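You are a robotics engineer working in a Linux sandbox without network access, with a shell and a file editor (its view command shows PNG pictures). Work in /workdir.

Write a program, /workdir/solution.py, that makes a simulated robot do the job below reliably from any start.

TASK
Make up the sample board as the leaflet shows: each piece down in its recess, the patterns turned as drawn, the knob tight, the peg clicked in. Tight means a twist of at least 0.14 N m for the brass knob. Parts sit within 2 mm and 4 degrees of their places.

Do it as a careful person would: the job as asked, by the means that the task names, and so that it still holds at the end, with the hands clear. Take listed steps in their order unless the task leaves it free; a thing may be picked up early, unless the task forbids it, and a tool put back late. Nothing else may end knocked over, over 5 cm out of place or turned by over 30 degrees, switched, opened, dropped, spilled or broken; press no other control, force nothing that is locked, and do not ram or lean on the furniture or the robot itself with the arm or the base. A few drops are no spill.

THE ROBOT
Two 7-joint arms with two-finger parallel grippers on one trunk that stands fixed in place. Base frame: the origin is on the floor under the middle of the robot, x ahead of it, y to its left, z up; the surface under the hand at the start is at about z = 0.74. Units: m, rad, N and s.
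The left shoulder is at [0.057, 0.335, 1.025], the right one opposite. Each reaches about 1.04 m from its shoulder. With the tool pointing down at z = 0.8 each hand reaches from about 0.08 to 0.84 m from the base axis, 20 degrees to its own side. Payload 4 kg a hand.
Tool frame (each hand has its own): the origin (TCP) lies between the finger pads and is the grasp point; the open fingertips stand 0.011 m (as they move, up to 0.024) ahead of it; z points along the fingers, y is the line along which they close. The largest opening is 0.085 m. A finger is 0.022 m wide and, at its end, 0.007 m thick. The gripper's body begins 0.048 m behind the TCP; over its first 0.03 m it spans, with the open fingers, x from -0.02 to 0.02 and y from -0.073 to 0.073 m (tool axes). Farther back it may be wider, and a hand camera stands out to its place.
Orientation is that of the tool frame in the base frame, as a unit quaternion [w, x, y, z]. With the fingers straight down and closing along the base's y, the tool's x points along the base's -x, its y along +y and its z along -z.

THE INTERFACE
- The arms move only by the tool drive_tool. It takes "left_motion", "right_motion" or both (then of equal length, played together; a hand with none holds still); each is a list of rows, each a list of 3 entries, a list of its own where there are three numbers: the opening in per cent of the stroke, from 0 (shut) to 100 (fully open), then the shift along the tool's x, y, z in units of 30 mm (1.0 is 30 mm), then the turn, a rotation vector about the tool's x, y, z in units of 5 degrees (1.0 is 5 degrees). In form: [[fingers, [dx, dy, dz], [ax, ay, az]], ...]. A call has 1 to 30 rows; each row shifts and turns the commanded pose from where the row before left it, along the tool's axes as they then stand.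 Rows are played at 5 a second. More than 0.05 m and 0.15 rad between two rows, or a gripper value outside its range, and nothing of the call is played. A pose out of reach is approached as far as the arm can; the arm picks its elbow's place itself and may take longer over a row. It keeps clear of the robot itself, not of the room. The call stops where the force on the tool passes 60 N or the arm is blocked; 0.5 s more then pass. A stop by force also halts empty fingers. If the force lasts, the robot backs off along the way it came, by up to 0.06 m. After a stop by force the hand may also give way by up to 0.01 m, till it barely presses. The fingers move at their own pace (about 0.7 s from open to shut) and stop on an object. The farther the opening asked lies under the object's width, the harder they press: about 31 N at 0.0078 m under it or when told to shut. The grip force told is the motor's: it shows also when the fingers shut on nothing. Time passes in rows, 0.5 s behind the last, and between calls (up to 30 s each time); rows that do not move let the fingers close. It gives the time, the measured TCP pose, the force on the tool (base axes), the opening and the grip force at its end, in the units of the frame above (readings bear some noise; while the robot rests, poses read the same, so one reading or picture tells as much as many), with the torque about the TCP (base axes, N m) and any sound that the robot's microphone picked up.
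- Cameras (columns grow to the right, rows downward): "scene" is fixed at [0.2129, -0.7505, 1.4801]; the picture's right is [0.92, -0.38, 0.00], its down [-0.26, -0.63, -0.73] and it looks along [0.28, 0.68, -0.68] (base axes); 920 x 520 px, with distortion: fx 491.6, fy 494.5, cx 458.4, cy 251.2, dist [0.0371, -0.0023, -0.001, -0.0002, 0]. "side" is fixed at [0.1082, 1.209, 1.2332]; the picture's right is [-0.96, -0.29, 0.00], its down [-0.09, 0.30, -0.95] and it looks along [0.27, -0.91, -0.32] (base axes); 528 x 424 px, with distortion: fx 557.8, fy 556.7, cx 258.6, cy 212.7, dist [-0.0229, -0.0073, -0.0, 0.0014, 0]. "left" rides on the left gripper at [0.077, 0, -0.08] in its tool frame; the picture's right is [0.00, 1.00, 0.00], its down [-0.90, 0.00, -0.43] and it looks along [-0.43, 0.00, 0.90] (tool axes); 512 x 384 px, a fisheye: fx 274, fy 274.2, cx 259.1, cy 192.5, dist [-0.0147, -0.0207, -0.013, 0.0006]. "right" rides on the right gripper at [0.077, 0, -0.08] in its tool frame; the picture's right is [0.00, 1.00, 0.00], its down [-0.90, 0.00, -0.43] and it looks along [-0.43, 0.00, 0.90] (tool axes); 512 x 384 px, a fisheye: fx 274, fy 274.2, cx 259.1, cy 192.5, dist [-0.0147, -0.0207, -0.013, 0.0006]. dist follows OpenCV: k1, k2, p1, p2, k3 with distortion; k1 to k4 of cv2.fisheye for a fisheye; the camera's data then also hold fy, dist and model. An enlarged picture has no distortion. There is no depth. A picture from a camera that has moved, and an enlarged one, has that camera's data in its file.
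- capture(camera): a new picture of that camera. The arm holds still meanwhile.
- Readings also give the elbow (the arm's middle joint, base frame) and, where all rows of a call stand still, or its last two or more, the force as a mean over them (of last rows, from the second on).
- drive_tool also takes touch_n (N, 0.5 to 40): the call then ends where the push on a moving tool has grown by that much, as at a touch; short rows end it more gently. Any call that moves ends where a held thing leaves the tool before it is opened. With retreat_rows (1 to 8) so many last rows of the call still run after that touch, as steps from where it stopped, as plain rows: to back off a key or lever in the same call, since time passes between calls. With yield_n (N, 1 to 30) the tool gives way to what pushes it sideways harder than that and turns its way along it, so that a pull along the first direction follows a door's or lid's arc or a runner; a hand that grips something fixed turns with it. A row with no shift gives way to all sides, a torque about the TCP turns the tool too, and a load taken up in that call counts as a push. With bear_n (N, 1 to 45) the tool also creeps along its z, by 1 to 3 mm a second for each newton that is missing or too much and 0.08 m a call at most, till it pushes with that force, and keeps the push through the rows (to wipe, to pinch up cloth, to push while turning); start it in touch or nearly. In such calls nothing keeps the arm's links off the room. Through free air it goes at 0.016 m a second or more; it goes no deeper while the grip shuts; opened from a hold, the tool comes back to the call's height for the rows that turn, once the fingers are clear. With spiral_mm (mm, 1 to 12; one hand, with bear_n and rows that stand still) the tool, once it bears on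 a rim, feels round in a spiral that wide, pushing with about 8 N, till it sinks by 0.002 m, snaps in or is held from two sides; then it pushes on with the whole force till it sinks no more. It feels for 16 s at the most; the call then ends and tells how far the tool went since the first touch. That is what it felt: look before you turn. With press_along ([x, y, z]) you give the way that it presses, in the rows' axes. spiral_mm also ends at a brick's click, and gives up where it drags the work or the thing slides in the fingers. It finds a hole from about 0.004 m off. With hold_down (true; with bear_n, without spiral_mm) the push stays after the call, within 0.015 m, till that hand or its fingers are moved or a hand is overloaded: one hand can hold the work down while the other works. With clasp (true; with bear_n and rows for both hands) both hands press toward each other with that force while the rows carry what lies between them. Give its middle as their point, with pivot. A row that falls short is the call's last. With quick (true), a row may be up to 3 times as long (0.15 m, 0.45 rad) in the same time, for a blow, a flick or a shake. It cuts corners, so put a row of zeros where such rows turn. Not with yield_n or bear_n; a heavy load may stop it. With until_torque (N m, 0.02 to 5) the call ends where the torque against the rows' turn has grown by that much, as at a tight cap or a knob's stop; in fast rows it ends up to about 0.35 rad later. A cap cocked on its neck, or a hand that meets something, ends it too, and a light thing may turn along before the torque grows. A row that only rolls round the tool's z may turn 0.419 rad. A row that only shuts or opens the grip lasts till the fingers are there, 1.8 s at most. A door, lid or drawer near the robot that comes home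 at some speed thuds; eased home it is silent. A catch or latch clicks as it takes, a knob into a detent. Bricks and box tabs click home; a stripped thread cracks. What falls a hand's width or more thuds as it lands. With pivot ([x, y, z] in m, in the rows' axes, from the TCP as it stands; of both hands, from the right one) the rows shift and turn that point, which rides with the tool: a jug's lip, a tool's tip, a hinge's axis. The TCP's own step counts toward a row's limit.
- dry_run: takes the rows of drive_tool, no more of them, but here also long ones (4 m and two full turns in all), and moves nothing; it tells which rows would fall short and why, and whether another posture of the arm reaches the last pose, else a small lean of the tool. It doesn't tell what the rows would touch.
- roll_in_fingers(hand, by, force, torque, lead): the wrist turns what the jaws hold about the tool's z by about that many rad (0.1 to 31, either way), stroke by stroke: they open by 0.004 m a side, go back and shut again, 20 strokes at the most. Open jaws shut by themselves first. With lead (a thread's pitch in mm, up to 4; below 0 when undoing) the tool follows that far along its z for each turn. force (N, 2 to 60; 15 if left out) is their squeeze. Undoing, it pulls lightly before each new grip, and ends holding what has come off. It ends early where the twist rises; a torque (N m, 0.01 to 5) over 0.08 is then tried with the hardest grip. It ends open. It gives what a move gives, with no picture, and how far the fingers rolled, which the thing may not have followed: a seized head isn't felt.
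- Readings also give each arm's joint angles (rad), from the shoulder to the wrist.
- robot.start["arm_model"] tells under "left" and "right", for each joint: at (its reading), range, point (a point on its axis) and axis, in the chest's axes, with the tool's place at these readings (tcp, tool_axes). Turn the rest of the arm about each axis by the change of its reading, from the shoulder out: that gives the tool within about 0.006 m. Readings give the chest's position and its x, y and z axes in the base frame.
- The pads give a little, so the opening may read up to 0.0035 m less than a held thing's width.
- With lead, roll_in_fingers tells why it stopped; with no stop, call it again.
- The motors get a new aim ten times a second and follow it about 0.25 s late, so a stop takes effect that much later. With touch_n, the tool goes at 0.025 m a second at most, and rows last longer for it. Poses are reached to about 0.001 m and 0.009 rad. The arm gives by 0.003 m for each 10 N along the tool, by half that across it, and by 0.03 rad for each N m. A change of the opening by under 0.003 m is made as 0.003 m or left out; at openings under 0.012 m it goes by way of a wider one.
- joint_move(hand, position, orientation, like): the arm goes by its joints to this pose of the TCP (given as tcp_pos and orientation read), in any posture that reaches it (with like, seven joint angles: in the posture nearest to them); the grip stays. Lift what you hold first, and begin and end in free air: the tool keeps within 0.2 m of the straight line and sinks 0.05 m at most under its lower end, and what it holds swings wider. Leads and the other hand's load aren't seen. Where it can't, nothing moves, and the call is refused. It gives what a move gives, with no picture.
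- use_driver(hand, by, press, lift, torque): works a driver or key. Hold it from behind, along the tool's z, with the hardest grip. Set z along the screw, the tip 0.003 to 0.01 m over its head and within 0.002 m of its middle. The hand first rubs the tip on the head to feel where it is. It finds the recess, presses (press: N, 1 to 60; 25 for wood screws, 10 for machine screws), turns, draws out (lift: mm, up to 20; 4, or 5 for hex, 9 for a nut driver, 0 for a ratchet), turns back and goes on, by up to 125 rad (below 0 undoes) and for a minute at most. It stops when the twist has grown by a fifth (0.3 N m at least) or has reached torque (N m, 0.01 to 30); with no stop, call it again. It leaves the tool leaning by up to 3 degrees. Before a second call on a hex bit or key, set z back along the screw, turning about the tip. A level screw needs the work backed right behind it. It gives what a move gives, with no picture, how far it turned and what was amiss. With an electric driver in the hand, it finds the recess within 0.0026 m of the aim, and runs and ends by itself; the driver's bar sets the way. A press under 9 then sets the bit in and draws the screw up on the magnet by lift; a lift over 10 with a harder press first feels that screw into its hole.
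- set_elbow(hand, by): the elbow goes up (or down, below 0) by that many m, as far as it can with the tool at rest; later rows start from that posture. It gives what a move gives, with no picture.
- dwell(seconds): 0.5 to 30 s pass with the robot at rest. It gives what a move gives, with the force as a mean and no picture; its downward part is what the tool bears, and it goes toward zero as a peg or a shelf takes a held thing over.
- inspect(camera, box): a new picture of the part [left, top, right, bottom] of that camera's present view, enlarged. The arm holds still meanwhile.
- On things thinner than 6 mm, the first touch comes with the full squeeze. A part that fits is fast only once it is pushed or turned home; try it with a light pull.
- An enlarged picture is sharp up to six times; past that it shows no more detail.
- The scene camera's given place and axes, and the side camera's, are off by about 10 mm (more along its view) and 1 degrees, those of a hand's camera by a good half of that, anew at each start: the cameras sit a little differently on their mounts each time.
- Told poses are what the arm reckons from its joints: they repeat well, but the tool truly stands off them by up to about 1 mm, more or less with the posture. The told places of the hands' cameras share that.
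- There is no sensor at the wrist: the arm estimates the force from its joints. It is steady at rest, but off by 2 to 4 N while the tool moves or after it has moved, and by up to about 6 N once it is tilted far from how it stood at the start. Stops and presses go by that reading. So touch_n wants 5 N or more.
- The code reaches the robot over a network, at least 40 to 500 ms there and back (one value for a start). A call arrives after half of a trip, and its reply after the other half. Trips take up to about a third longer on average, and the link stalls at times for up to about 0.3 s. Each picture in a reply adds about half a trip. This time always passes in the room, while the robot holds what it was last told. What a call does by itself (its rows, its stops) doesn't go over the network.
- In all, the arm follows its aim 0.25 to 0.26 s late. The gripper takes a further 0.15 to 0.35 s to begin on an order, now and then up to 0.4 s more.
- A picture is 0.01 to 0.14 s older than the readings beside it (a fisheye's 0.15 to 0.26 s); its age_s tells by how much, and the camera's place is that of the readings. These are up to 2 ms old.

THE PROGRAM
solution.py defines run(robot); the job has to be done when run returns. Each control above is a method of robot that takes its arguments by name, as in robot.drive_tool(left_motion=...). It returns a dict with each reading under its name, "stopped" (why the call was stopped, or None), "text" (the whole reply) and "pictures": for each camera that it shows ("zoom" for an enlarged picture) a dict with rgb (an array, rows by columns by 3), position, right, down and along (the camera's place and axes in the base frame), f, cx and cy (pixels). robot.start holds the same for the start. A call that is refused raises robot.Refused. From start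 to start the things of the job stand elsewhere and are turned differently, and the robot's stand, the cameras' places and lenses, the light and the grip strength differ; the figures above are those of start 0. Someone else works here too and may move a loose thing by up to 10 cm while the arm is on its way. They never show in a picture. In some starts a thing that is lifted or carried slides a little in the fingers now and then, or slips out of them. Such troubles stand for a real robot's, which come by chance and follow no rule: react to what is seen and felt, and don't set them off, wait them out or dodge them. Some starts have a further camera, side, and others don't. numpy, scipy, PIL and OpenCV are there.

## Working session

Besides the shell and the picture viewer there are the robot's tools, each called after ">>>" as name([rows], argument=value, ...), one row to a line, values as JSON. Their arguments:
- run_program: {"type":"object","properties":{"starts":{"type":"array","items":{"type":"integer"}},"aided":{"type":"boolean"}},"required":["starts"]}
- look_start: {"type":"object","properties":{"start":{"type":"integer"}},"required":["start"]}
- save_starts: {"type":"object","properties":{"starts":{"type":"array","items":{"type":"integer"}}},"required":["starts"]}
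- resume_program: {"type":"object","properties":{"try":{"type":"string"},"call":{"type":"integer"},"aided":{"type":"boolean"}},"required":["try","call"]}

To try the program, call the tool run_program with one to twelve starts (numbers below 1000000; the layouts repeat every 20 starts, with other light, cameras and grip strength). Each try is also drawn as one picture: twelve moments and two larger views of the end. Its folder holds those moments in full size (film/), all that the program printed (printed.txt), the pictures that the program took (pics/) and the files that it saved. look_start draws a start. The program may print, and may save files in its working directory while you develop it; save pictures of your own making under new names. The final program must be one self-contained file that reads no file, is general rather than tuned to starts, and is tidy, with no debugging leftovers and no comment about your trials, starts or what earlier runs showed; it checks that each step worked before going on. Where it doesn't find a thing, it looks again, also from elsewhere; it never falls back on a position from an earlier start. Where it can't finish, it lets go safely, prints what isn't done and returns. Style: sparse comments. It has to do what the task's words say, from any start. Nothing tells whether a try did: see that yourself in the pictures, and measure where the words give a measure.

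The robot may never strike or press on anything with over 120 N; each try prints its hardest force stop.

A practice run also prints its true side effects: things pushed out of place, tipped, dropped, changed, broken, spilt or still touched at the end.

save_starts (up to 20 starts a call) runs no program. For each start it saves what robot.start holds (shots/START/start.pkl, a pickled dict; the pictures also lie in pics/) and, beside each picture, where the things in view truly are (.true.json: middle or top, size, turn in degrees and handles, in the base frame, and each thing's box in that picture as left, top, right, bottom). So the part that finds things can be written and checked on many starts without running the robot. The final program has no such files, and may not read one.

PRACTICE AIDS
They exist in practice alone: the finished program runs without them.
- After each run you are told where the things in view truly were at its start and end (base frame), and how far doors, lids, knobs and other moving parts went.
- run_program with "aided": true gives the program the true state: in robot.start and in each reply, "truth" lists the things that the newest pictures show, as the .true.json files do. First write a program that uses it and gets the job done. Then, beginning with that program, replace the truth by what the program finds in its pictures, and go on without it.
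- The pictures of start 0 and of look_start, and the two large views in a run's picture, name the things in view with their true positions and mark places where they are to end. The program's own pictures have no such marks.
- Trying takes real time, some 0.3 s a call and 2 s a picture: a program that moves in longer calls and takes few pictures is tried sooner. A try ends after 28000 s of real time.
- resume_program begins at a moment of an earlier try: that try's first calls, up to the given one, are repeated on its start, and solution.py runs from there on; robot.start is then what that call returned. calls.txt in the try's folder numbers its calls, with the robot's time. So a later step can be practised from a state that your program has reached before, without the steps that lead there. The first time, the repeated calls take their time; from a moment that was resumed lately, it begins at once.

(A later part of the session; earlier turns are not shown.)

```bash
cd /workdir/dev && cat p4_*.py
```

```text
# ---------------------------------------------------------------- what lies where

class Part:
    def __init__(self, kind, T):
        self.kind, self.shape, self.T = kind, SHAPES[kind], T
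        self.flat = isinstance(self.shape, Slab)

    @property
    def place(self):
        return self.T[:3, 3]

    @property
    def face_up(self):
        return self.flat and tilt(self.T) < 50 * DEG

    def shows_in(self, views):
        """Whether the part's colours, and its pattern's turn, are seen where it is thought to be."""
        seen = identify(self.shape, self.T, views) if self.face_up else self
        return seen is not None and seen.kind == self.kind and np.allclose(seen.T, self.T)


def placed(parts):
    return [(part.shape, part.T) for part in parts]


class Plan:
    """The table as seen from straight above, pieced together from several views."""
    step = 1.5 * MM

    def __init__(self, views, frame, half_x, half_y):
        self.frame, self.points = frame, raster(frame, half_x, half_y, self.step)
        self.lab, self.seen = mosaic(views, self.points)
        self.chroma = norm(self.lab[..., 1:])
        self.half = int(np.hypot(*self.seen.shape)) // 2

    def turned(self, image, yaw):
        R = turn(yaw * Z)[:2, :2]
        M = np.c_[R, np.array(self.seen.shape[::-1]) // 2 - R @ (self.half, self.half)]
        return cv2.warpAffine(np.float32(image), M, (2 * self.half + 1,) * 2, flags=cv2.INTER_LINEAR | cv2.WARP_INVERSE_MAP)

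    def pose_at(self, yaw, column, row):
        return self.frame @ turn(yaw * Z) @ shift((column - self.half) * self.step, (row - self.half) * self.step)

    def edges(self, yaws):
        """For each turn of the plan, the strength of the edges that run along its columns and along its rows."""
        valid = cv2.erode(np.uint8(self.seen), np.ones((7, 7), np.uint8))[..., None]
        gx, gy = (cv2.Scharr(cv2.GaussianBlur(self.lab, (0, 0), 0.7), -1, a, 1 - a, scale=1 / 32) * valid for a in (1, 0))
        tensor = np.dstack([(gx * gx - gy * gy).sum(2), 2 * (gx * gy).sum(2)])
        for yaw in np.array(yaws) * DEG:
            g = self.turned(tensor @ compass(2 * yaw)[:2], yaw)
            g = np.sign(g) / (1 + 2.2 / np.sqrt(np.abs(g) + 1e-6))
            yield (yaw, cv2.GaussianBlur(cv2.dilate(g, np.ones((1, 3))), (5, 1), 1),
                   cv2.GaussianBlur(cv2.dilate(-g, np.ones((3, 1))), (1, 5), 1))

    def boards(self, yaws):
        """Places where edges follow the board's outline and recesses: (score, pose), the best first."""
        half = round(0.15 / self.step)
        lines = np.zeros((2, 2 * half + 1, 2 * half + 1), np.float32)
        for u, v, width, height in np.array(RECESSES + OUTLINE) * MM:
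            (left, right), (low, high) = np.int32(np.round(
                (np.c_[[u, v]] + np.outer((width, height), (-0.5, 0.5))) / self.step + half))
            lines[0, low:high, [left, right]] = lines[1, [low, high], left:right] = 1
        found = []
        for yaw, *edges in self.edges(yaws):
            scores = [cv2.matchTemplate(np.maximum(e, 0), m, cv2.TM_CCOEFF) / m.sum() for e, m in zip(edges, lines)]
            _, score, _, (column, row) = cv2.minMaxLoc(sum(scores) / 2)
            found.append((score, self.pose_at(yaw, column + half, row + half)))
        return sorted(found, key=lambda f: -f[0])

    def rectangles(self, shapes):
        """Places where edges outline one of the shapes: (score, shape, pose), the best first."""
        found = []
        for yaw, ends, sides in self.edges(range(0, 180, 3)):
            for shape in shapes:
                a, b = np.round(shape.size[:2] / self.step / 2).astype(int)
                end, side = cv2.blur(ends, (1, 2 * b - 1)), cv2.blur(sides, (2 * a - 1, 1))
                four = np.array([np.roll(end, a, 1), np.roll(end, -a, 1), np.roll(side, b, 0), np.roll(side, -b, 0)])
                score = (four.mean(0) + four.min(0)) / 2
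                found += [(score[r, c], shape, self.pose_at(yaw, c, r)) for r, c in peaks_of(score, 0.45 if a > 5 * b else 0.3, 11)]
        kept = []
        for score, shape, T in sorted(found, key=lambda f: -f[0]):
            if not any(norm(K[:3, 3] - T[:3, 3]) < 0.02 and (s is shape or best > score + 0.15) for best, s, K in kept):
                kept.append((score, shape, T))
        return kept

    def blobs(self, radius, likely):
        """Places of a likely colour that differ from their surroundings all round, the plainest first."""
        r = radius / self.step
        relief = norm(cv2.morphologyEx(self.lab, cv2.MORPH_GRADIENT, np.ones((3, 3))))
        look = cv2.GaussianBlur(np.dstack([self.lab, relief]), (0, 0), r / 8)
        score = np.min([norm(look - np.roll(look, np.int32(r * compass(a)[:2]), (0, 1)))
                        for a in np.arange(0, 360, 15) * DEG], axis=0)
        score *= cv2.erode(np.uint8(self.seen), np.ones((21, 21))) * likely(look)
        return [self.points[spot] for spot in peaks_of(score, 5, 2 * int(r / 2) + 1)]


def peaks_of(score, least, apart):
    spots = np.argwhere((score > least) & (score == cv2.dilate(score, np.ones((apart, apart)))))
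    return sorted(map(tuple, spots), key=lambda spot: -score[spot])


def identify(shape, T, views):
    """The flat part of this shape whose colours lie at T, or None."""
    points = raster(shift(z=shape.size[2] / 2), *(shape.size[:2] / 2 - 3 * MM), 1.5 * MM)
    lab, seen = mosaic(views, apply(T, points))
    if seen.mean() < 0.4:
        return None
    lab, points = lab[seen], points[seen]
    kinds, colour = [kind for kind in SHAPES if SHAPES[kind] is shape], np.median(lab, axis=0)
    if kinds == ["trim"]:
        # Brass mirrors the lamps and shows in any warm shade.
        return Part("trim", T) if colour[2] > 7 else None
    if shape is TILE:
        contrasts = []
        for angle in ANY_TURN:
            disc = norm(points - apply(turn(angle * DEG * Z), TILE.size / 2)) < TILE.size[0]
            contrasts.append(lab[disc, 2].mean() - lab[~disc, 2].mean() if 0.05 < disc.mean() < 0.95 else 0)
        kinds = ["white tile"]
        if max(contrasts) > 8:
            kinds, T = ["patterned tile"], T @ turn(ANY_TURN[np.argmax(contrasts)] * DEG * Z)
    faces = [(kind, COLOURS[kind]) for kind in kinds] + ([("", BACKS[shape])] if shape in BACKS else [])
    off, kind = min((norm((colour - lab) / (8, 3 + 0.05 * lab[2], 3 + 0.16 * lab[2])), kind) for kind, lab in faces)
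    return Part(kind, T) if kind and off < 3.2 else None


def identify_fallen(kind, T, views):
    """The flat part at T, with its front told from its back by their tints; None if it is too dark to be one."""
    def tint(lab):
        return np.divide(lab[1:], lab[0] + 16)

    shape, vote = SHAPES[kind], 0
    upper = np.abs(T[2, :3]).argmax()
    top = block(*[(-3, 3)] * 3) + np.eye(3)[upper] * np.sign(T[2, upper]) * shape.size / 2
    if np.median(mosaic(views, apply(T, top))[0][:, 0]) < 47:
        return None
    for view in views if shape in BACKS else ():
        side = unit(view.eye - T[:3, 3]) @ T[:3, 2]
        face = raster(T @ shift(z=np.sign(side) * shape.size[2] / 2), *(shape.size[:2] / 2 - 6 * MM), 2 * MM)
        seen = tint(np.median(sample(view.lab(), view.project(face)), axis=(0, 1)))
        vote += side ** 3 * (norm(seen - tint(BACKS[shape])) - norm(seen - tint(COLOURS[kind])))
    part = Part(kind, T @ DOWN if (vote or T[2, 2]) < 0 else T)
    return identify(shape, part.T, views) if part.face_up else part


def stances(kind):
    """The turns in which a part may have come to rest."""
    if kind in LYING:
        leans, spins = ((25, 45), (55, 24), (LYING[kind], 15), (120, 24), (150, 45)), (0,)
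        level = [turn(yaw * DEG * Z) @ end for yaw in range(0, 90, 18 if kind == "peg" else 90) for end in (np.eye(4), DOWN)]
    else:
        leans, spins = ((25, 20), (50, 15), (70, 15), (90, 14)), (0,) if SHAPES[kind] is TILE else (0, 90)
        level = [turn(yaw * DEG * Z) for yaw in range(0, 180, 8)]
    return level + [turn(yaw * DEG * Z) @ turn(-lean * DEG * Y) @ turn(spin * DEG * Z)
                    for lean, step in leans for yaw in range(0, 360, step) for spin in spins]


def jiggled(T, by, angle):
    return [T] + [T @ shift(0, y) @ turn(a * Z) for y in (-by, by) for a in (-angle, angle)]


class Bench:
    """What is known of the table: the board, the mats, the leaflet and the parts."""

    def __init__(self, board):
        self.board, self.mats, self.leaflet = board, [], []
        self.loose, self.fitted = [], []

    @property
    def table(self):
        return self.board[2, 3] - BOARD_HEIGHT

    def parts(self, but=None):
        return [part for part in self.loose + self.fitted if part is not but]

    def solids(self, but=None):
        fixed = [(BOARD, self.board), (STUD, self.board @ STUD_PLACE)] + self.mats + self.leaflet
        return fixed + placed(self.parts(but))

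    def on_board(self, part):
        return bool((np.abs(apply(inv(self.board), part.place))[:2] < BOARD.size[:2] / 2).all())

    def floor(self, points, parts=()):
        """The height of what lies under each point."""
        board = BOARD.heights(self.board, points) - RECESS_DEPTH * RIMS.contain(apply(inv(self.board), points))
        others = [shape.heights(T, points) for shape, T in self.mats + placed(parts)]
        return np.max([board] + others, axis=0).clip(self.table)

    def rests(self, shape, T, parts):
        """The poses in which a slab could lie still at about T."""
        under = raster(shift(*T[:3, 3]) @ turn(heading(T[:3, 0]) * Z), *(shape.size[:2] / 2 - 2 * MM), 2 * MM).reshape(-1, 3)
        under[:, 2] = self.floor(under, [p for p in parts if norm(p.place - T[:3, 3]) < 0.13])
        planes = ConvexHull(np.vstack([under, under * (1, 1, 0)])).equations
        planes = planes[planes[:, 2] > 0.5]
        probes = T[:3, 3] + np.array([0 * X] + [6 * MM * compass(a) for a in np.arange(0, 360, 45) * DEG])
        tops = -(probes[:, :2] @ planes[:, :2].T + planes[:, 3]) / planes[:, 2]
        poses = []
        for index in tops.argmin(1):
            up = planes[index, :3]
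            if all(up @ P[:3, 2] < np.cos(4 * DEG) for P in poses):
                P = nudged(T, np.r_[0, 0, tops[0, index] + shape.size[2] / 2 / up[2] - T[2, 3], swing(T[:3, 2], up)])
                poses.append(P)
        return poses

    def settle(self, shape, guesses, views, parts):
        """The pose of a slab that lies near the guesses; one in which it could rest is preferred."""
        T, support = best_fit(shape, guesses, views)
        resting = best_fit(shape, self.rests(shape, T, parts), views, (4, 3, 2), slack=RESTING)
        return resting if resting[1] > support - 0.12 else (T, support - 0.12)

    def marks(self):
        """The edges by which the board is known: its outline and the recesses that are still empty."""
        filled = [apply(inv(self.board), part.place)[:2] / MM for part in self.fitted]
        return Rims([r for r in RECESSES if all(norm(place - r[:2]) > 10 for place in filled)], OUTLINE)

    def find_board(self, view, span, angle):
        """Seeks the board within a span and an angle of where it was; returns its pose in this view and its support."""
        matches = Plan([view], self.board, span + 0.15, span + 0.15).boards(range(-angle, angle + 1, 2))
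        slack = (0.02, 0.02, 1 * MM, 0.004, 0.004, 0.1) if self.fitted else (0.02, 0.02, 0.02, 0.02, 0.02, 0.1)
        fits = [fit(self.marks(), T, [view], (6, 4, 3, 2, 1.5, 1), slack,
                    [(part.shape, T @ inv(self.board) @ part.T) for part in self.fitted]) for _, T in matches[:3]]
        return max(fits, key=lambda f: f[1])

    def move_board(self, seen):
        board = shift(*seen[:2, 3], self.board[2, 3]) @ turn(heading(seen[:3, 0]) * Z)
        if norm(apply(board, BOARD.corners) - apply(self.board, BOARD.corners)).max() > 4 * MM:
            for part in filter(self.on_board, self.parts()):
                part.T = board @ inv(self.board) @ part.T
            self.board = board

    def find_leaflet(self, plan, views):
        paper = (plan.chroma < 14) & (plan.lab[..., 0] > 52) & (apply(inv(self.board), plan.points)[..., 1] > 0.13)
        width = round(LEAFLET.size[0] / plan.step)
        template = np.pad(np.ones((14, width), np.float32), ((14, 0), (30, 30)), constant_values=-1)
        matches = []
        for yaw in np.arange(-30, 31, 2) * DEG:
            _, score, _, (c, r) = cv2.minMaxLoc(cv2.matchTemplate(plan.turned(paper, yaw), template, cv2.TM_CCORR))
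            matches.append((score / (14 * width), plan.pose_at(yaw, c + 30 + width / 2, r + 14)))
        score, foot = max(matches, key=lambda m: m[0])
        if score > 0.4:
            guess = foot @ shift(z=-14 * MM) @ turn(60 * DEG * X) @ shift(y=LEAFLET.size[1] / 2)
            self.leaflet = [(LEAFLET, fit(LEAFLET, guess, views, (16, 10, 6, 4), LEVEL)[0])]

    def find_mats(self, plan, boards):
        beside = np.min([BOARD.distance(apply(inv(T), plan.points)) for T in boards], axis=0) > 8 * MM
        grey = np.uint8(plan.seen & beside & (plan.chroma < 11) & (abs(plan.lab[..., 0] - 43) < 15))
        count, labels, stats, _ = cv2.connectedComponentsWithStats(cv2.morphologyEx(grey, cv2.MORPH_OPEN, np.ones((7, 7))))
        self.mats = []
        for label in range(1, count):
            if stats[label, cv2.CC_STAT_AREA] * plan.step ** 2 < 0.025:
                continue
            points = plan.points[labels == label][::3]
            boxes = [(np.percentile(apply(turn(-yaw * Z), points)[:, :2], (0.7, 99.3), axis=0), yaw)
                     for yaw in np.arange(0, 90, 0.5) * DEG]
            box, yaw = min(boxes, key=lambda b: np.ptp(b[0], axis=0).sum())
            size = np.ptp(box, axis=0) / MM + 12
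            if 200 < size.min() and size.max() < 360:
                T = turn(yaw * Z) @ shift(*box.mean(0), self.table + MAT_HEIGHT / 2)
                self.mats.append((Slab(*size, MAT_HEIGHT / MM, spacing=0.01), T))

    def taken(self, shape, T, parts, margin=-1 * MM):
        """Whether the shape would lie within one of the parts, or behind the leaflet."""
        middle = apply(T, np.vstack([np.zeros(3), 0.5 * slab(*shape.size / MM)]))
        for sheet, S in self.leaflet:
            x, _, z = apply(inv(S), (*T[:2, 3], self.table))
            if z < 0 and abs(x) < sheet.size[0] / 2:
                return True
        return any(p.shape.distance(apply(inv(p.T), middle)).min() < margin for p in parts)

    def nearest(self, views, place):
        seeing = [v for v in views if v.sees(place[None])[0]
                  and not any(sheet.hides(apply(inv(S), v.eye), apply(inv(S), [place]))[0] for sheet, S in self.leaflet)]
        return sorted(seeing or views, key=lambda v: norm(v.eye - place))[:5]

    def refind(self, part, view):
        """Brings a loose part's pose up to date, or forgets the part if it is no longer there."""
        others = self.parts(but=part)
        if part.face_up:
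            T, support = self.settle(part.shape, [part.T], [view], others)
        else:
            T, support = best_fit(part.shape, [part.T], [view], slack=(0.01, 0.01, 1 * MM, 0.03, 0.03, 0.1))
        note(' refind', support, (T - part.T)[:3, 3] / MM, tilt(part.T) / DEG, tilt(T) / DEG); keep(fit=T)  #D
        part.T = T
        if support < 0.45 or not part.shows_in([view]) or self.taken(part.shape, T, self.fitted, -3 * MM):
            self.loose.remove(part)
        return part in self.loose

    def board_in(self, view, others=()):
        """The board's pose as this view shows it, and its support."""
        T, support = fit(self.marks(), self.board, [view], (4, 3, 2, 1.5, 1, 1), (3 * MM, 3 * MM, 1 * MM, 0.004, 0.004, 0.01),
                         list(others) + placed(self.parts()))
        note(' board', support, (T - self.board)[:3, 3] / MM, rotvec(T @ inv(self.board)) / MM); keep(board=T)  #D
        return T, support

    def missing(self):
        kinds = [kind for step in STEPS for kind, *_ in step]
        for part in self.parts():
            kinds.remove(part.kind)
        return kinds

    def find_slabs(self, plans, views):
        """Forgets the flat parts that are gone and adds those of the missing ones that the views show."""
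        for part in self.loose[:]:
            seeing = [v for v in views if v.sees(apply(part.T, part.shape.corners)).all()]
            if seeing and not part.shows_in(seeing):
                self.loose.remove(part)
        known, found = self.parts(), []
        shapes = {SHAPES[kind] for kind in self.missing() if kind not in LYING}
        for score, shape, T in itertools.chain(*(plan.rectangles(shapes) for plan in plans if shapes)):
            T = T @ shift(z=-6 * MM)
            if not self.taken(shape, T, known) and identify(shape, T, views):
                near = self.nearest(views, T[:3, 3])
                guesses = [T] if score > 0.7 and shape.size[0] < 0.1 else jiggled(T, 4 * MM, 3 * DEG)
                T, support = self.settle(shape, guesses, near, known)
                part = identify(shape, T, near)
                stacked = any(p.shape.heights(p.T, T[None, :3, 3])[0] for p in known)
                least = 0.66 if stacked else 0.55 if shape is SHAPES["trim"] else max(0.35, 0.8 - score)
                if part and support > least and T[2, 3] > self.table:
                    found.append((support + score, part))
        for merit, part in sorted(found, key=lambda f: -f[0]):
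            if part.kind in self.missing() and not self.taken(part.shape, part.T, self.parts()):
                note('  found', part.kind, merit, part.place / MM, tilt(part.T) / DEG)  #D
                self.loose.append(part)

    def find_in_any_stance(self, kind, place, views, span=0.02):
        """The part near a place, however it has come to rest, and its support; or None and 0."""
        shape, known = SHAPES[kind], self.parts()
        under = self.floor(raster(shift(*place), span, span, 5 * MM).reshape(-1, 3), known)
        floors = np.unique(np.percentile(under, (5, 50, 95), method="nearest").round(3))
        scans = [scan(shape, shift(*place[:2], floor - lowest([(shape, T)])) @ T, views, span)
                 for floor in floors for T in stances(kind)]
        starts = (T for T, _ in sorted(scans, key=lambda s: -s[1]) if not self.taken(shape, T, known, -3 * MM))
        fits = [fit(shape, T, views, (5, 4, 3, 2.5, 2, 1.5, 1.5, 1.2)) for T in itertools.islice(starts, 12)]
        for T, support in sorted(fits, key=lambda f: -f[1]):
            sunk = max(0, self.table - lowest([(shape, T)]))
            T = shift(z=sunk) @ T
            part = Part(kind, T) if kind in LYING else identify_fallen(kind, T, views)
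            if part and part.kind == kind and sunk < 7 * MM and not self.taken(shape, T, known, -3 * MM):
                return part, support
        return None, 0.0

    def leads(self, kind, plan, views):
        """Where the knob, the peg or a fallen part may be, the likeliest place first."""
        tests = {"peg": lambda lab: lab[..., 0] < 30, "knob": lambda lab: lab[..., 2] > 12}
        places = plan.blobs(0.032 if kind in LYING else 0.045, tests.get(kind, lambda lab: lab[..., 0] > 20))
        places = [p for p in places if not self.taken(STUD, shift(*p), self.loose, 10 * MM)]
        places.sort(key=lambda p: self.taken(STUD, shift(*p), self.fitted, 3 * MM) or p[0] < self.board[0, 3] - 0.2)
        fits = []
        for rank, place in enumerate(places[:12]):
            near = self.nearest(views, place)
            part, support = self.find_in_any_stance(kind, place, near)
            if part:
                fits.append((part, support - 0.04 * min(rank, 6) + 0.08 * min(len(near), 3)))
        fits.sort(key=lambda f: -f[1])
        note('  leads', kind, [(p.place / MM, round(tilt(p.T) / DEG), round(float(s), 2)) for p, s in fits])  #D
        return [part.place for part, _ in fits[:3]]
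```

```bash
cd /workdir/dev && cat p5_*.py p6_*.py
```

```text
# ---------------------------------------------------------------- the arms

UPPER_ARM, FOREARM, WRIST_TO_TCP = 0.4208, 0.3143, 0.3095
ROLL_LIMIT = np.pi + 0.12


class Trouble(Exception):
    """A step did not work out; `place` is where things may now lie otherwise than thought."""

    def __init__(self, message, place=None):
        super().__init__(message)
        self.place = place


def tool_pose(place, facing, lean=(0, 0, 0)):
    """The tool pointing down with its camera toward the heading `facing`, then leant by a rotation vector."""
    return shift(*place) @ turn(lean) @ turn((facing + np.pi) * Z) @ DOWN


def lean_and_facing(T):
    lean = swing(-Z, T[:3, 2])
    return lean, heading(turn(-lean)[:3, :3] @ T[:3, 0])


class Hand:
    def __init__(self, robot, name):
        self.robot, self.name = robot, name
        self.side = 1 if name == "left" else -1
        self.shoulder = np.add(robot.start["chest position"], robot.start["arm_model"][name]["point"][1])
        self.correction, self.greys = np.eye(4), [[BOARD_GREY] * 3]
        self.part, self.hold, self.grasp, self.tried = None, None, None, []
        self.biases, self.heard, self.parked = [np.zeros(3)], "", False
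        self.read(robot.start)
        self.aim, self.width = self.at, STROKE

    def read(self, reply):
        w, x, y, z = reply[f"{self.name}_orientation"]
        self.reading = pose(Rotation.from_quat([x, y, z, w]).as_matrix(), reply[f"{self.name}_tcp_pos"])
        self.at = nudged(self.reading, np.r_[0, 0, 0, np.mean(self.biases, axis=0)])
        self.opening = reply[f"{self.name}_opening"]
        self.force = np.array(reply[f"{self.name}_force"])
        self.heard += str(reply.get("heard") or "")
        self.last_joint = -self.side * reply[f"{self.name}_joint angles"][6]

    def solids(self, tool):
        held = [(self.part.shape, tool @ self.grasp)] if self.part else []
        return hand_solids(tool, self.opening if self.part else self.width) + held

    def posture(self, T):
        """Stretch of the arm, bend of the wrist, roll of the last joint and twist of the forearm, with the elbow up."""
        arm = apply(T, -WRIST_TO_TCP * Z) - self.shoulder
        stretch, out = norm(arm), unit(arm)
        up = unit(Z - out[2] * out)
        cos = np.clip((stretch ** 2 + FOREARM ** 2 - UPPER_ARM ** 2) / (2 * stretch * FOREARM), -1, 1)
        sin = np.sqrt(1 - cos ** 2)
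        forearm = (cos * out - sin * up) @ T[:3, :3]
        twist = np.arctan2(compass(heading(out) + np.pi / 2) @ T[:3, 2], -(sin * out + cos * up) @ T[:3, 2])
        return stretch, np.arccos(np.clip(forearm[2], -1, 1)), heading(forearm), twist

    def strain(self, T):
        """0 for an easy pose, infinite for one out of reach."""
        stretch, bend, roll, twist = self.posture(T)
        if not (0.27 < stretch < 0.722 and 0.2 < bend < 1.95 and abs(twist) < 1.2):
            return np.inf
        across = -self.side * apply(T, -WRIST_TO_TCP * Z)[1]
        return (max(0, stretch - 0.69) / 0.03 + max(0, abs(roll) - 2.6) / 0.5 + max(0, across - 0.15) / 0.04
                + max(0, 0.5 - bend, bend - 1.75) / 0.2 + twist ** 2)

    def route(self, goals, step=0.045, spin=0.14):
        """Poses row by row through the goals, turning the way round that the last joint allows."""
        poses, start = [], self.aim
        roll = self.last_joint + wrap(self.posture(start)[2] - self.last_joint)
        for goal in goals:
            (lean0, facing0), (lean1, facing1) = lean_and_facing(start), lean_and_facing(goal)
            way = goal[:3, 3] - start[:3, 3]
            if poses and np.allclose(goal, start):
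                continue

            def between(t, turned):
                return tool_pose(start[:3, 3] + t * way, facing0 + turned, lean0 + t * (lean1 - lean0))

            options = []
            for sweep in wrap(facing1 - facing0) + np.array([0, 2, -2]) * np.pi:
                rolls = np.unwrap([roll] + [self.posture(between(t, t * sweep))[2] for t in np.linspace(0, 1, 9)])
                beyond = abs(rolls[-1]) > (ROLL_LIMIT + 0.25 if abs(sweep) < 0.3 and norm(way[:2]) < 0.06 else np.pi)
                options.append((beyond, abs(sweep), sweep, rolls[-1]))
            _, _, sweep, roll = min(options)
            leaning = norm(lean1 - lean0)
            n = int(max(norm(way) / step, leaning / (0.7 * spin))) + 1
            blended = np.clip(sweep, -(n * spin - leaning), n * spin - leaning)
            rolling = int(np.ceil(abs(sweep - blended) / (2.7 * spin)))
            steps = [(1 / n, blended / n)] * n
            steps[n // 2:n // 2] = [(0, (sweep - blended) / max(rolling, 1))] * rolling
            poses += [between(t, turned) for t, turned in np.cumsum(steps, axis=0)]
            start = goal
        return poses

    def rows(self, poses):
        steps = [inv(a) @ b for a, b in zip([self.aim] + poses, poses)]
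        percent = float(min(100 * self.width / STROKE, 100))
        return [[percent, (s[:3, 3] / 0.03).round(6).tolist(), (rotvec(s) / (5 * DEG)).round(6).tolist()] for s in steps]

    def play(self, poses, **options):
        """Drives through the poses and returns the last reply."""
        for first in range(0, len(poses), 30):
            chunk = poses[first:first + 30]
            reply = self.robot.drive_tool(**{f"{self.name}_motion": self.rows(chunk)}, **options)
            self.read(reply)
            miss = np.r_[self.at[:3, 3] - chunk[-1][:3, 3], rotvec(self.at @ inv(chunk[-1]))]
            short, free = reply["stopped"] or not self.is_at(chunk[-1]), norm(self.force) < 8
            # Rows add to the commanded pose, about which the reached pose scatters and from which a load bends it.
            self.aim = self.at if reply["stopped"] or short and free else nudged(chunk[-1], 0.3 * free * miss)
            if self.part and self.opening < self.hold.width - 5.5 * MM:
                lost, self.part = self.part, None
                raise Trouble(f"the {lost.kind} slipped out of the fingers", apply(self.at, self.grasp[:3, 3]))
            if short:
                break
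        return reply

    def is_at(self, T):
        miss = inv(T) @ self.at
        return norm(miss[:3, 3]) < 4 * MM and norm(rotvec(miss)) < 0.04

    def move(self, *goals):
        """Goes through the goals to the last, leaving out one on the way if it is out of reach."""
        for _ in range(3):
            reply = self.play(self.route(goals) + [goals[-1]])
            if self.is_at(goals[-1]):
                return
            note('  short', self.name, (self.at - goals[-1])[:3, 3] / MM, rotvec(inv(goals[-1]) @ self.at) / DEG, reply['stopped'], np.array(reply[self.name + '_joint angles']), np.array(self.posture(self.at)) * 100)  #D
            if reply["stopped"]:
                break
            beyond_nearest = np.argmin([norm((T - self.at)[:3, 3]).round(3) for T in goals[::-1]])
            goals = goals[-max(beyond_nearest, 1):]
        raise Trouble(f"the {self.name} hand was held up on its way")

    def feel(self, *goals, force=5.0, step=2 * MM):
        """Goes through the goals until something is touched; tells whether it was."""
        return bool(self.play(self.route(goals, step, 0.03), touch_n=force)["stopped"])

    def feel_round(self, force):
        """Rubs what is held in a small spiral until it sinks in."""
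        self.play([self.aim] * 2, bear_n=force, spiral_mm=2.5)
        self.aim = self.at

    def grip(self, width):
        self.width = float(np.clip(width, 0, STROKE))
        self.play([self.aim] * 2)

    def let_go(self):
        spare, self.part = 6 * MM if self.part.flat else 12 * MM, None
        self.grip(self.opening + spare)

    def roll(self, turns, torque):
        """Screws what is between the fingers, on or off; tells whether the twist rose to the torque."""
        reply = self.robot.roll_in_fingers(hand=self.name, by=2 * np.pi * turns, lead=float(np.sign(turns)), torque=torque)
        self.read(reply)
        self.aim, self.width = self.at, self.opening
        return "torque asked" in (reply["stopped"] or "")

    def camera(self, tool):
        return tool @ MOUNT @ self.correction

    def look(self, point, radius):
        """An enlarged picture of what lies within the radius about a point."""
        wide = View(self.robot.start["pictures"][self.name])
        local = apply(inv(self.camera(self.at)), point)
        middle, half = wide.pixels(local), min(wide.f * np.arctan(radius / norm(local)), wide.extent[1] / 2)
        middle = np.clip(middle, half, wide.extent - half)
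        box = [int(v) for v in np.r_[middle - half, middle + half]]
        picture = self.robot.inspect(camera=self.name, box=box)["pictures"]["zoom"]
        view = View(picture, BOARD_GREY / np.median(np.vstack(self.greys), axis=0))
        # The camera's axes are told more finely than the tool's.
        view.tool = pose(view.T[:3, :3] @ MOUNT[:3, :3].T, self.at[:3, 3])
        self.biases.append(rotvec(view.tool @ inv(self.reading)))
        view.T, view.blockers = self.camera(view.tool), hand_solids(view.tool, self.opening)
        return view

    def within_reach(self, T, reach=0.705):
        """The pose, drawn toward the shoulder as far as need be."""
        inward = unit((self.shoulder - T[:3, 3]) * (1, 1, 0))
        for _ in range(120):
            if self.posture(T)[0] < reach:
                break
            T = shift(*0.005 * inward) @ T
        return T

    def over(self, place, roll):
        """The tool upright at a place, its last joint at the given roll."""
        return self.within_reach(tool_pose(place, heading(place - self.shoulder) + roll))

    def rise(self, by):
        self.move(self.within_reach(shift(z=by) @ self.aim, 0.728))


# ---------------------------------------------------------------- ways to hold and to place

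PICK_SPARES, PLACE_SPARES = (16, 10, 6), (5,)


class Hold:
    """A way to grip a part: the tool's pose in the part's frame.

    The tool is turned `about` the part's z and leans by `lean` (degrees) about the line between the pads,
    which passes through `pinch`. The fingertips end at `tips` from there, along the tool's x and z (mm)."""

    def __init__(self, about, lean, width, pinch, tips, cost, final):
        self.T = (turn(about * DEG * Z) @ shift(*np.array(pinch) * MM) @ turn(lean * DEG * Y) @ DOWN
                  @ shift(tips[0] * MM, 0, tips[1] * MM - tip_length(width)))
        self.lean, self.width, self.cost, self.final = lean, width, cost, final

    def squared(self, grasp):
        """A part's pose in the tool's frame once the pads have centred it and lined it up."""
        return nudged(grasp, np.r_[0, -grasp[1, 3], 0, swing(grasp[:3, :3] @ self.T[:3, 1], Y)])


def flat_holds(shape):
    """The steep holds among them serve to turn a fallen part face up, a quarter turn at a time."""
    length, width, height = shape.size
    leans = (0, 10, -10, 20, -20, 33, -33, 45, -45, 90, -90, 135, -135)
    for about, (along, across) in zip(ANY_TURN, ((length, width), (width, length)) * 2):
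        for lean, off in itertools.product(leans if across < 0.075 else (), (0, 1, -1)):
            final = abs(lean) <= 20
            level = height / MM / 2 - (6 if final else 9) + 11 * abs(np.sin(lean * DEG))
            pinch = (off * max(9, along / MM / 8) - 5 * np.sign(lean), 0, level * np.sign(90 - abs(lean)))
            yield Hold(about, lean, across, pinch, (0, 0), min(abs(lean) / 10, 2.5) + abs(off), final)


def round_holds(kind):
    """The steep holds among them serve to stand a part up, a quarter turn at a time."""
    for leans, width, height, (aside, ahead), cost in ROUND_HOLDS[kind]:
        for lean, about in itertools.product({*leans, *np.negative(leans)}, range(0, 360, 90 if width == 16 else 30)):
            # The peg is put in only with its foot in the camera's sight.
            final = lean in (0, -15)
            yield Hold(about, lean, width * MM, (0, 0, height), (np.sign(lean) * aside, ahead), cost, final)


# Leans, width, height of the pinch, fingertips, cost.
ROUND_HOLDS = {
    "knob": [((0, 25, 35, 45, 60, 85), 32, 6, (0, 7.5), 0), ((135, 180), 18, -12, (2, 5.5), 0)],
    "peg": [((0, 82), 24, 16, (0, 8), 0), ((15,), 24, 16, (0, 8), 1.5), ((30, 40, 50), 24, 16, (-3.5, 6), 0),
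            ((40, 50), 24, 16, (-3.5, 4), 5), ((60, 82, 105), 16, -6, (0, 5), 1), ((135, 180), 16, -13, (6, 4), 0)],
}
HOLDS = {kind: list(round_holds(kind) if kind in ROUND_HOLDS else flat_holds(SHAPES[kind])) for kind in SHAPES}


class Slot:
    def __init__(self, kind, u, v, turns):
        self.kind, self.part, self.adoptions = kind, None, 0
        height = -SHAPES[kind].corners[:, 2].min() - (0 if kind == "knob" else RECESS_DEPTH)
        self.seats = [shift(u * MM, v * MM, height) @ turn(angle * DEG * Z) for angle in turns]


def backed(tool, by):
    return tool @ shift(z=-by)


def crowding(bench, part, tool, width, spares):
    """How tight it is round the open fingers (0 for roomy, infinite for no room), and the opening to use."""
    near = [(s, T) for s, T in bench.solids(part) if s is LEAFLET or s.distance(apply(inv(T), tool[:3, 3])) < 0.2]
    options = [(2 * (4 / side - 1) + 2 * (spares[0] / spare - 1), side * MM, min(width + spare * MM, STROKE))
               for spare in spares for side in (4, 2.5, 1.2)]
    for cost, side, opening in sorted(options):
        poses = [shift(*side * compass(a * DEG)) @ tool for a in ANY_TURN] + [backed(tool, d) for d in (0.015, 0.05)]
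        sweep = [hand_solids(T, opening) for T in poses] + [hand_solids(tool, width), [(PALM, shift(z=-5 * MM) @ tool)]]
        if all(lowest(solids) > bench.table + 0.2 * MM and gap(solids, near, MM) > 0.2 * MM for solids in sweep):
            return cost, opening
    return np.inf, STROKE


def cheapest(options, surcharge):
    """The option of least cost plus surcharge, working out as few surcharges as may be; None if all are infinite."""
    best, least = None, np.inf
    for option in sorted(options, key=lambda o: o[0]):
        if option[0] >= least:
            break
        total = option[0] + surcharge(*option[1:])
        if total < least:
            best, least = option[1:], total
    return best


class Planner:
    """Chooses the next move toward filling one of some slots of one kind, with the bench as it is now."""

    def __init__(self, bench, hands, slots, daring=False):
        self.bench, self.hands, self.slots, self.kind, self.daring = bench, hands, slots, slots[0].kind, daring
        self.pick_cost, self.seatings = functools.cache(self.pick_cost), functools.cache(self.seatings)

    @staticmethod
    def effort(hand, tool):
        slant = np.pi - tilt(tool)
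        if slant > 1 or abs(tool[2, 1]) > 0.6:
            return np.inf
        return hand.strain(tool) + 4 * slant ** 2 + (slant > 0.5 and min(hand.strain(shift(z=0.05) @ tool) / 2, 8))

    def grips(self, part):
        """The holds in which a hand can reach a part, with their costs."""
        for hand, hold in itertools.product(self.hands, HOLDS[part.kind]):
            cost = hold.cost + self.effort(hand, part.T @ hold.T) + 0.5 * hand.parked
            if cost < np.inf:
                yield cost, hand, hold

    def fresh_grips(self, part):
        """The same, with a surcharge on the hands and holds that have lately been tried."""
        return [(cost + 3 * hand.tried.count(hold) + 0.5 * len(hand.tried), hand, hold)
                for cost, hand, hold in self.grips(part)]

    def pick_cost(self, part, hold):
        cost = crowding(self.bench, part, part.T @ hold.T, hold.width, PICK_SPARES)[0]
        return cost if cost < 4 or self.daring else np.inf

    def seatings(self, hand, hold):
        """The seats to which a hand can bring a part in this hold, with their costs."""
        tools = [(self.bench.board @ seat @ hold.T, slot, seat) for slot in self.slots for seat in slot.seats if hold.final]
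        options = [(hand.strain(tool) + norm(tool[:3, 3] - hand.shoulder), slot, seat) for tool, slot, seat in tools]
        return [option for option in options if option[0] < np.inf]

    def lodged(self):
        """A loose part that lies in one of the slots: slot, part and seat; or None. No knob is pulled off its stud."""
        for slot, part in itertools.product(self.slots, self.bench.loose):
            for seat in slot.seats if part.kind == slot.kind else ():
                off = inv(self.bench.board @ seat) @ part.T
                on_stud = part.kind == "knob" and tilt(off) < 15 * DEG
                sunk = off[2, 3] < 3.5 * MM and norm(rotvec(off)) < (5 if part.flat else 15) * DEG and slot.adoptions < 2
                if norm(off[:2, 3]) < 4 * MM and (on_stud or sunk):
                    return slot, part, seat
        return None

    def direct(self):
        """The easiest way to take a part straight to a slot: hand, part, hold, slot and seat; or None."""
        bench, options = self.bench, []
        for part in (p for p in bench.loose if p.kind == self.kind):
            for cost, hand, hold in self.fresh_grips(part):
                cost, roll = cost - 10 * bench.on_board(part), hand.posture(part.T @ hold.T)[2]
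                options += [(cost + more + abs(hand.posture(bench.board @ seat @ hold.T)[2] - roll) / 10, hand, part, hold, slot, seat)
                            for more, slot, seat in self.seatings(hand, hold)]

        def surcharge(hand, part, hold, slot, seat):
            T, in_the_way = bench.board @ seat, placed(p for p in bench.loose if p is not part)
            if self.pick_cost(part, hold) == np.inf or gap([(part.shape, shift(z=6 * MM) @ T)], in_the_way) < MM:
                return np.inf
            return self.pick_cost(part, hold) + crowding(bench, part, T @ hold.T, hold.width, PLACE_SPARES)[0]
        return cheapest(options, surcharge)

    def resting_places(self, part):
        """Roomy places on the mats, as parts in the stances worth having, with their costs."""
        bench = self.bench
        mats = [(T @ shift(z=MAT_HEIGHT / 2), mat.size[:2] / 2 - 0.05) for mat, T in bench.mats]
        beside = [(bench.board @ shift(u, 0, -BOARD_HEIGHT), (0.04, 0.08)) for u in (-0.28, 0.28)]
        spots = np.vstack([raster(T, *half, 0.04).reshape(-1, 3) for T, half in mats or beside])
        things = [(BOARD, bench.board)] + bench.leaflet + placed(bench.parts(but=part))
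        room = np.min([s.distance(apply(inv(T), spots + 5 * MM * Z)) for s, T in things], axis=0) - norm(part.shape.size[:2]) / 2
        stances = [(0, np.eye(4))]
        if not part.flat:
            stances += [(20, turn(-LYING[part.kind] * DEG * Y) @ turn(a * DEG * Z)) for a in (0, 180)] + [(40, DOWN)]
        elif not part.face_up:
            stances += [(20, turn(-90 * DEG * Y) @ turn(a * DEG * Z)) for a in ANY_TURN]
        if STANCE: stances = [(0, turn(-STANCE[0] * DEG * Y) @ turn(a * DEG * Z)) for a in ANY_TURN]  #D
        turns = [(cost, turn(yaw * DEG * Z) @ T) for cost, T in stances for yaw in range(0, 360, 30)]
        turns = [(cost, shift(z=-lowest([(part.shape, T)])) @ T) for cost, T in turns]
        return [(cost + 100 * max(0, 0.05 - free) + norm(spot - part.place), Part(part.kind, shift(*spot) @ T))
                for spot, free in zip(spots, room) if free > 5 * MM for cost, T in turns]

    def outlook(self, part, rest):
        """0 if the part can be fitted or righted next once it rests so, or is not wanted yet."""
        if part.kind != self.kind or tilt(rest.T) > 2:
            return 0
        useful = self.seatings if tilt(rest.T) < 0.5 else lambda _, hold: 30 < abs(hold.lean) < 50
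        holds = {hold for cost, hand, hold in self.grips(rest)
                 if cost < 6.5 and abs((rest.T @ hold.T)[2, 1]) < 0.1 and useful(hand, hold)}
        return 0 if any(crowding(self.bench, part, rest.T @ h.T, h.width, PICK_SPARES)[0] < 2 for h in holds) else 50

    def detour(self, part, grips):
        """The best way to put a part down elsewhere: hand, hold and the part's pose there; or None."""
        places, outlook, options = self.resting_places(part), functools.cache(self.outlook), []
        for cost, hand, hold in grips:
            # Turned about its own axis, a round part lies down with the fingers on either side.
            spin = turn((0 if part.flat else np.pi / 2 - heading(hold.T[:3, 1])) * Z)
            options += [(cost + more + self.effort(hand, rest.T @ spin @ hold.T), hand, hold, rest.T @ spin, rest)
                        for more, rest in places]

        def surcharge(hand, hold, T, rest):
            return outlook(part, rest) + crowding(self.bench, part, T @ hold.T, hold.width, (12,))[0]
        choice = cheapest(options, surcharge)
        return choice and choice[:3]

    def preparation(self):
        """A move that clears the way, stands the part up or brings it in reach: part, hand, hold and pose; or None."""
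        loose = self.bench.loose
        wanted = [p for p in loose if p.kind == self.kind]
        fingers = [solid for p in wanted for _, _, hold in sorted(self.grips(p), key=lambda g: g[0])[:4]
                   for solid in hand_solids(p.T @ hold.T, hold.width + 12 * MM)]
        neighbours = [p for p in loose if gap(fingers, placed([p])) < 4 * MM]
        for part in dict.fromkeys([p for p in loose if self.bench.on_board(p)] + wanted + neighbours):
            groups = {}
            for grip in self.fresh_grips(part):
                groups.setdefault((grip[1], grip[2].lean), []).append((grip[0], *grip))
            grips = [cheapest(group, lambda _, __, hold: self.pick_cost(part, hold)) for group in groups.values()]
            grips = [(cost + self.pick_cost(part, hold), hand, hold) for cost, hand, hold in filter(None, grips)]
            if choice := self.detour(part, grips):
                return part, *choice
        return None
```

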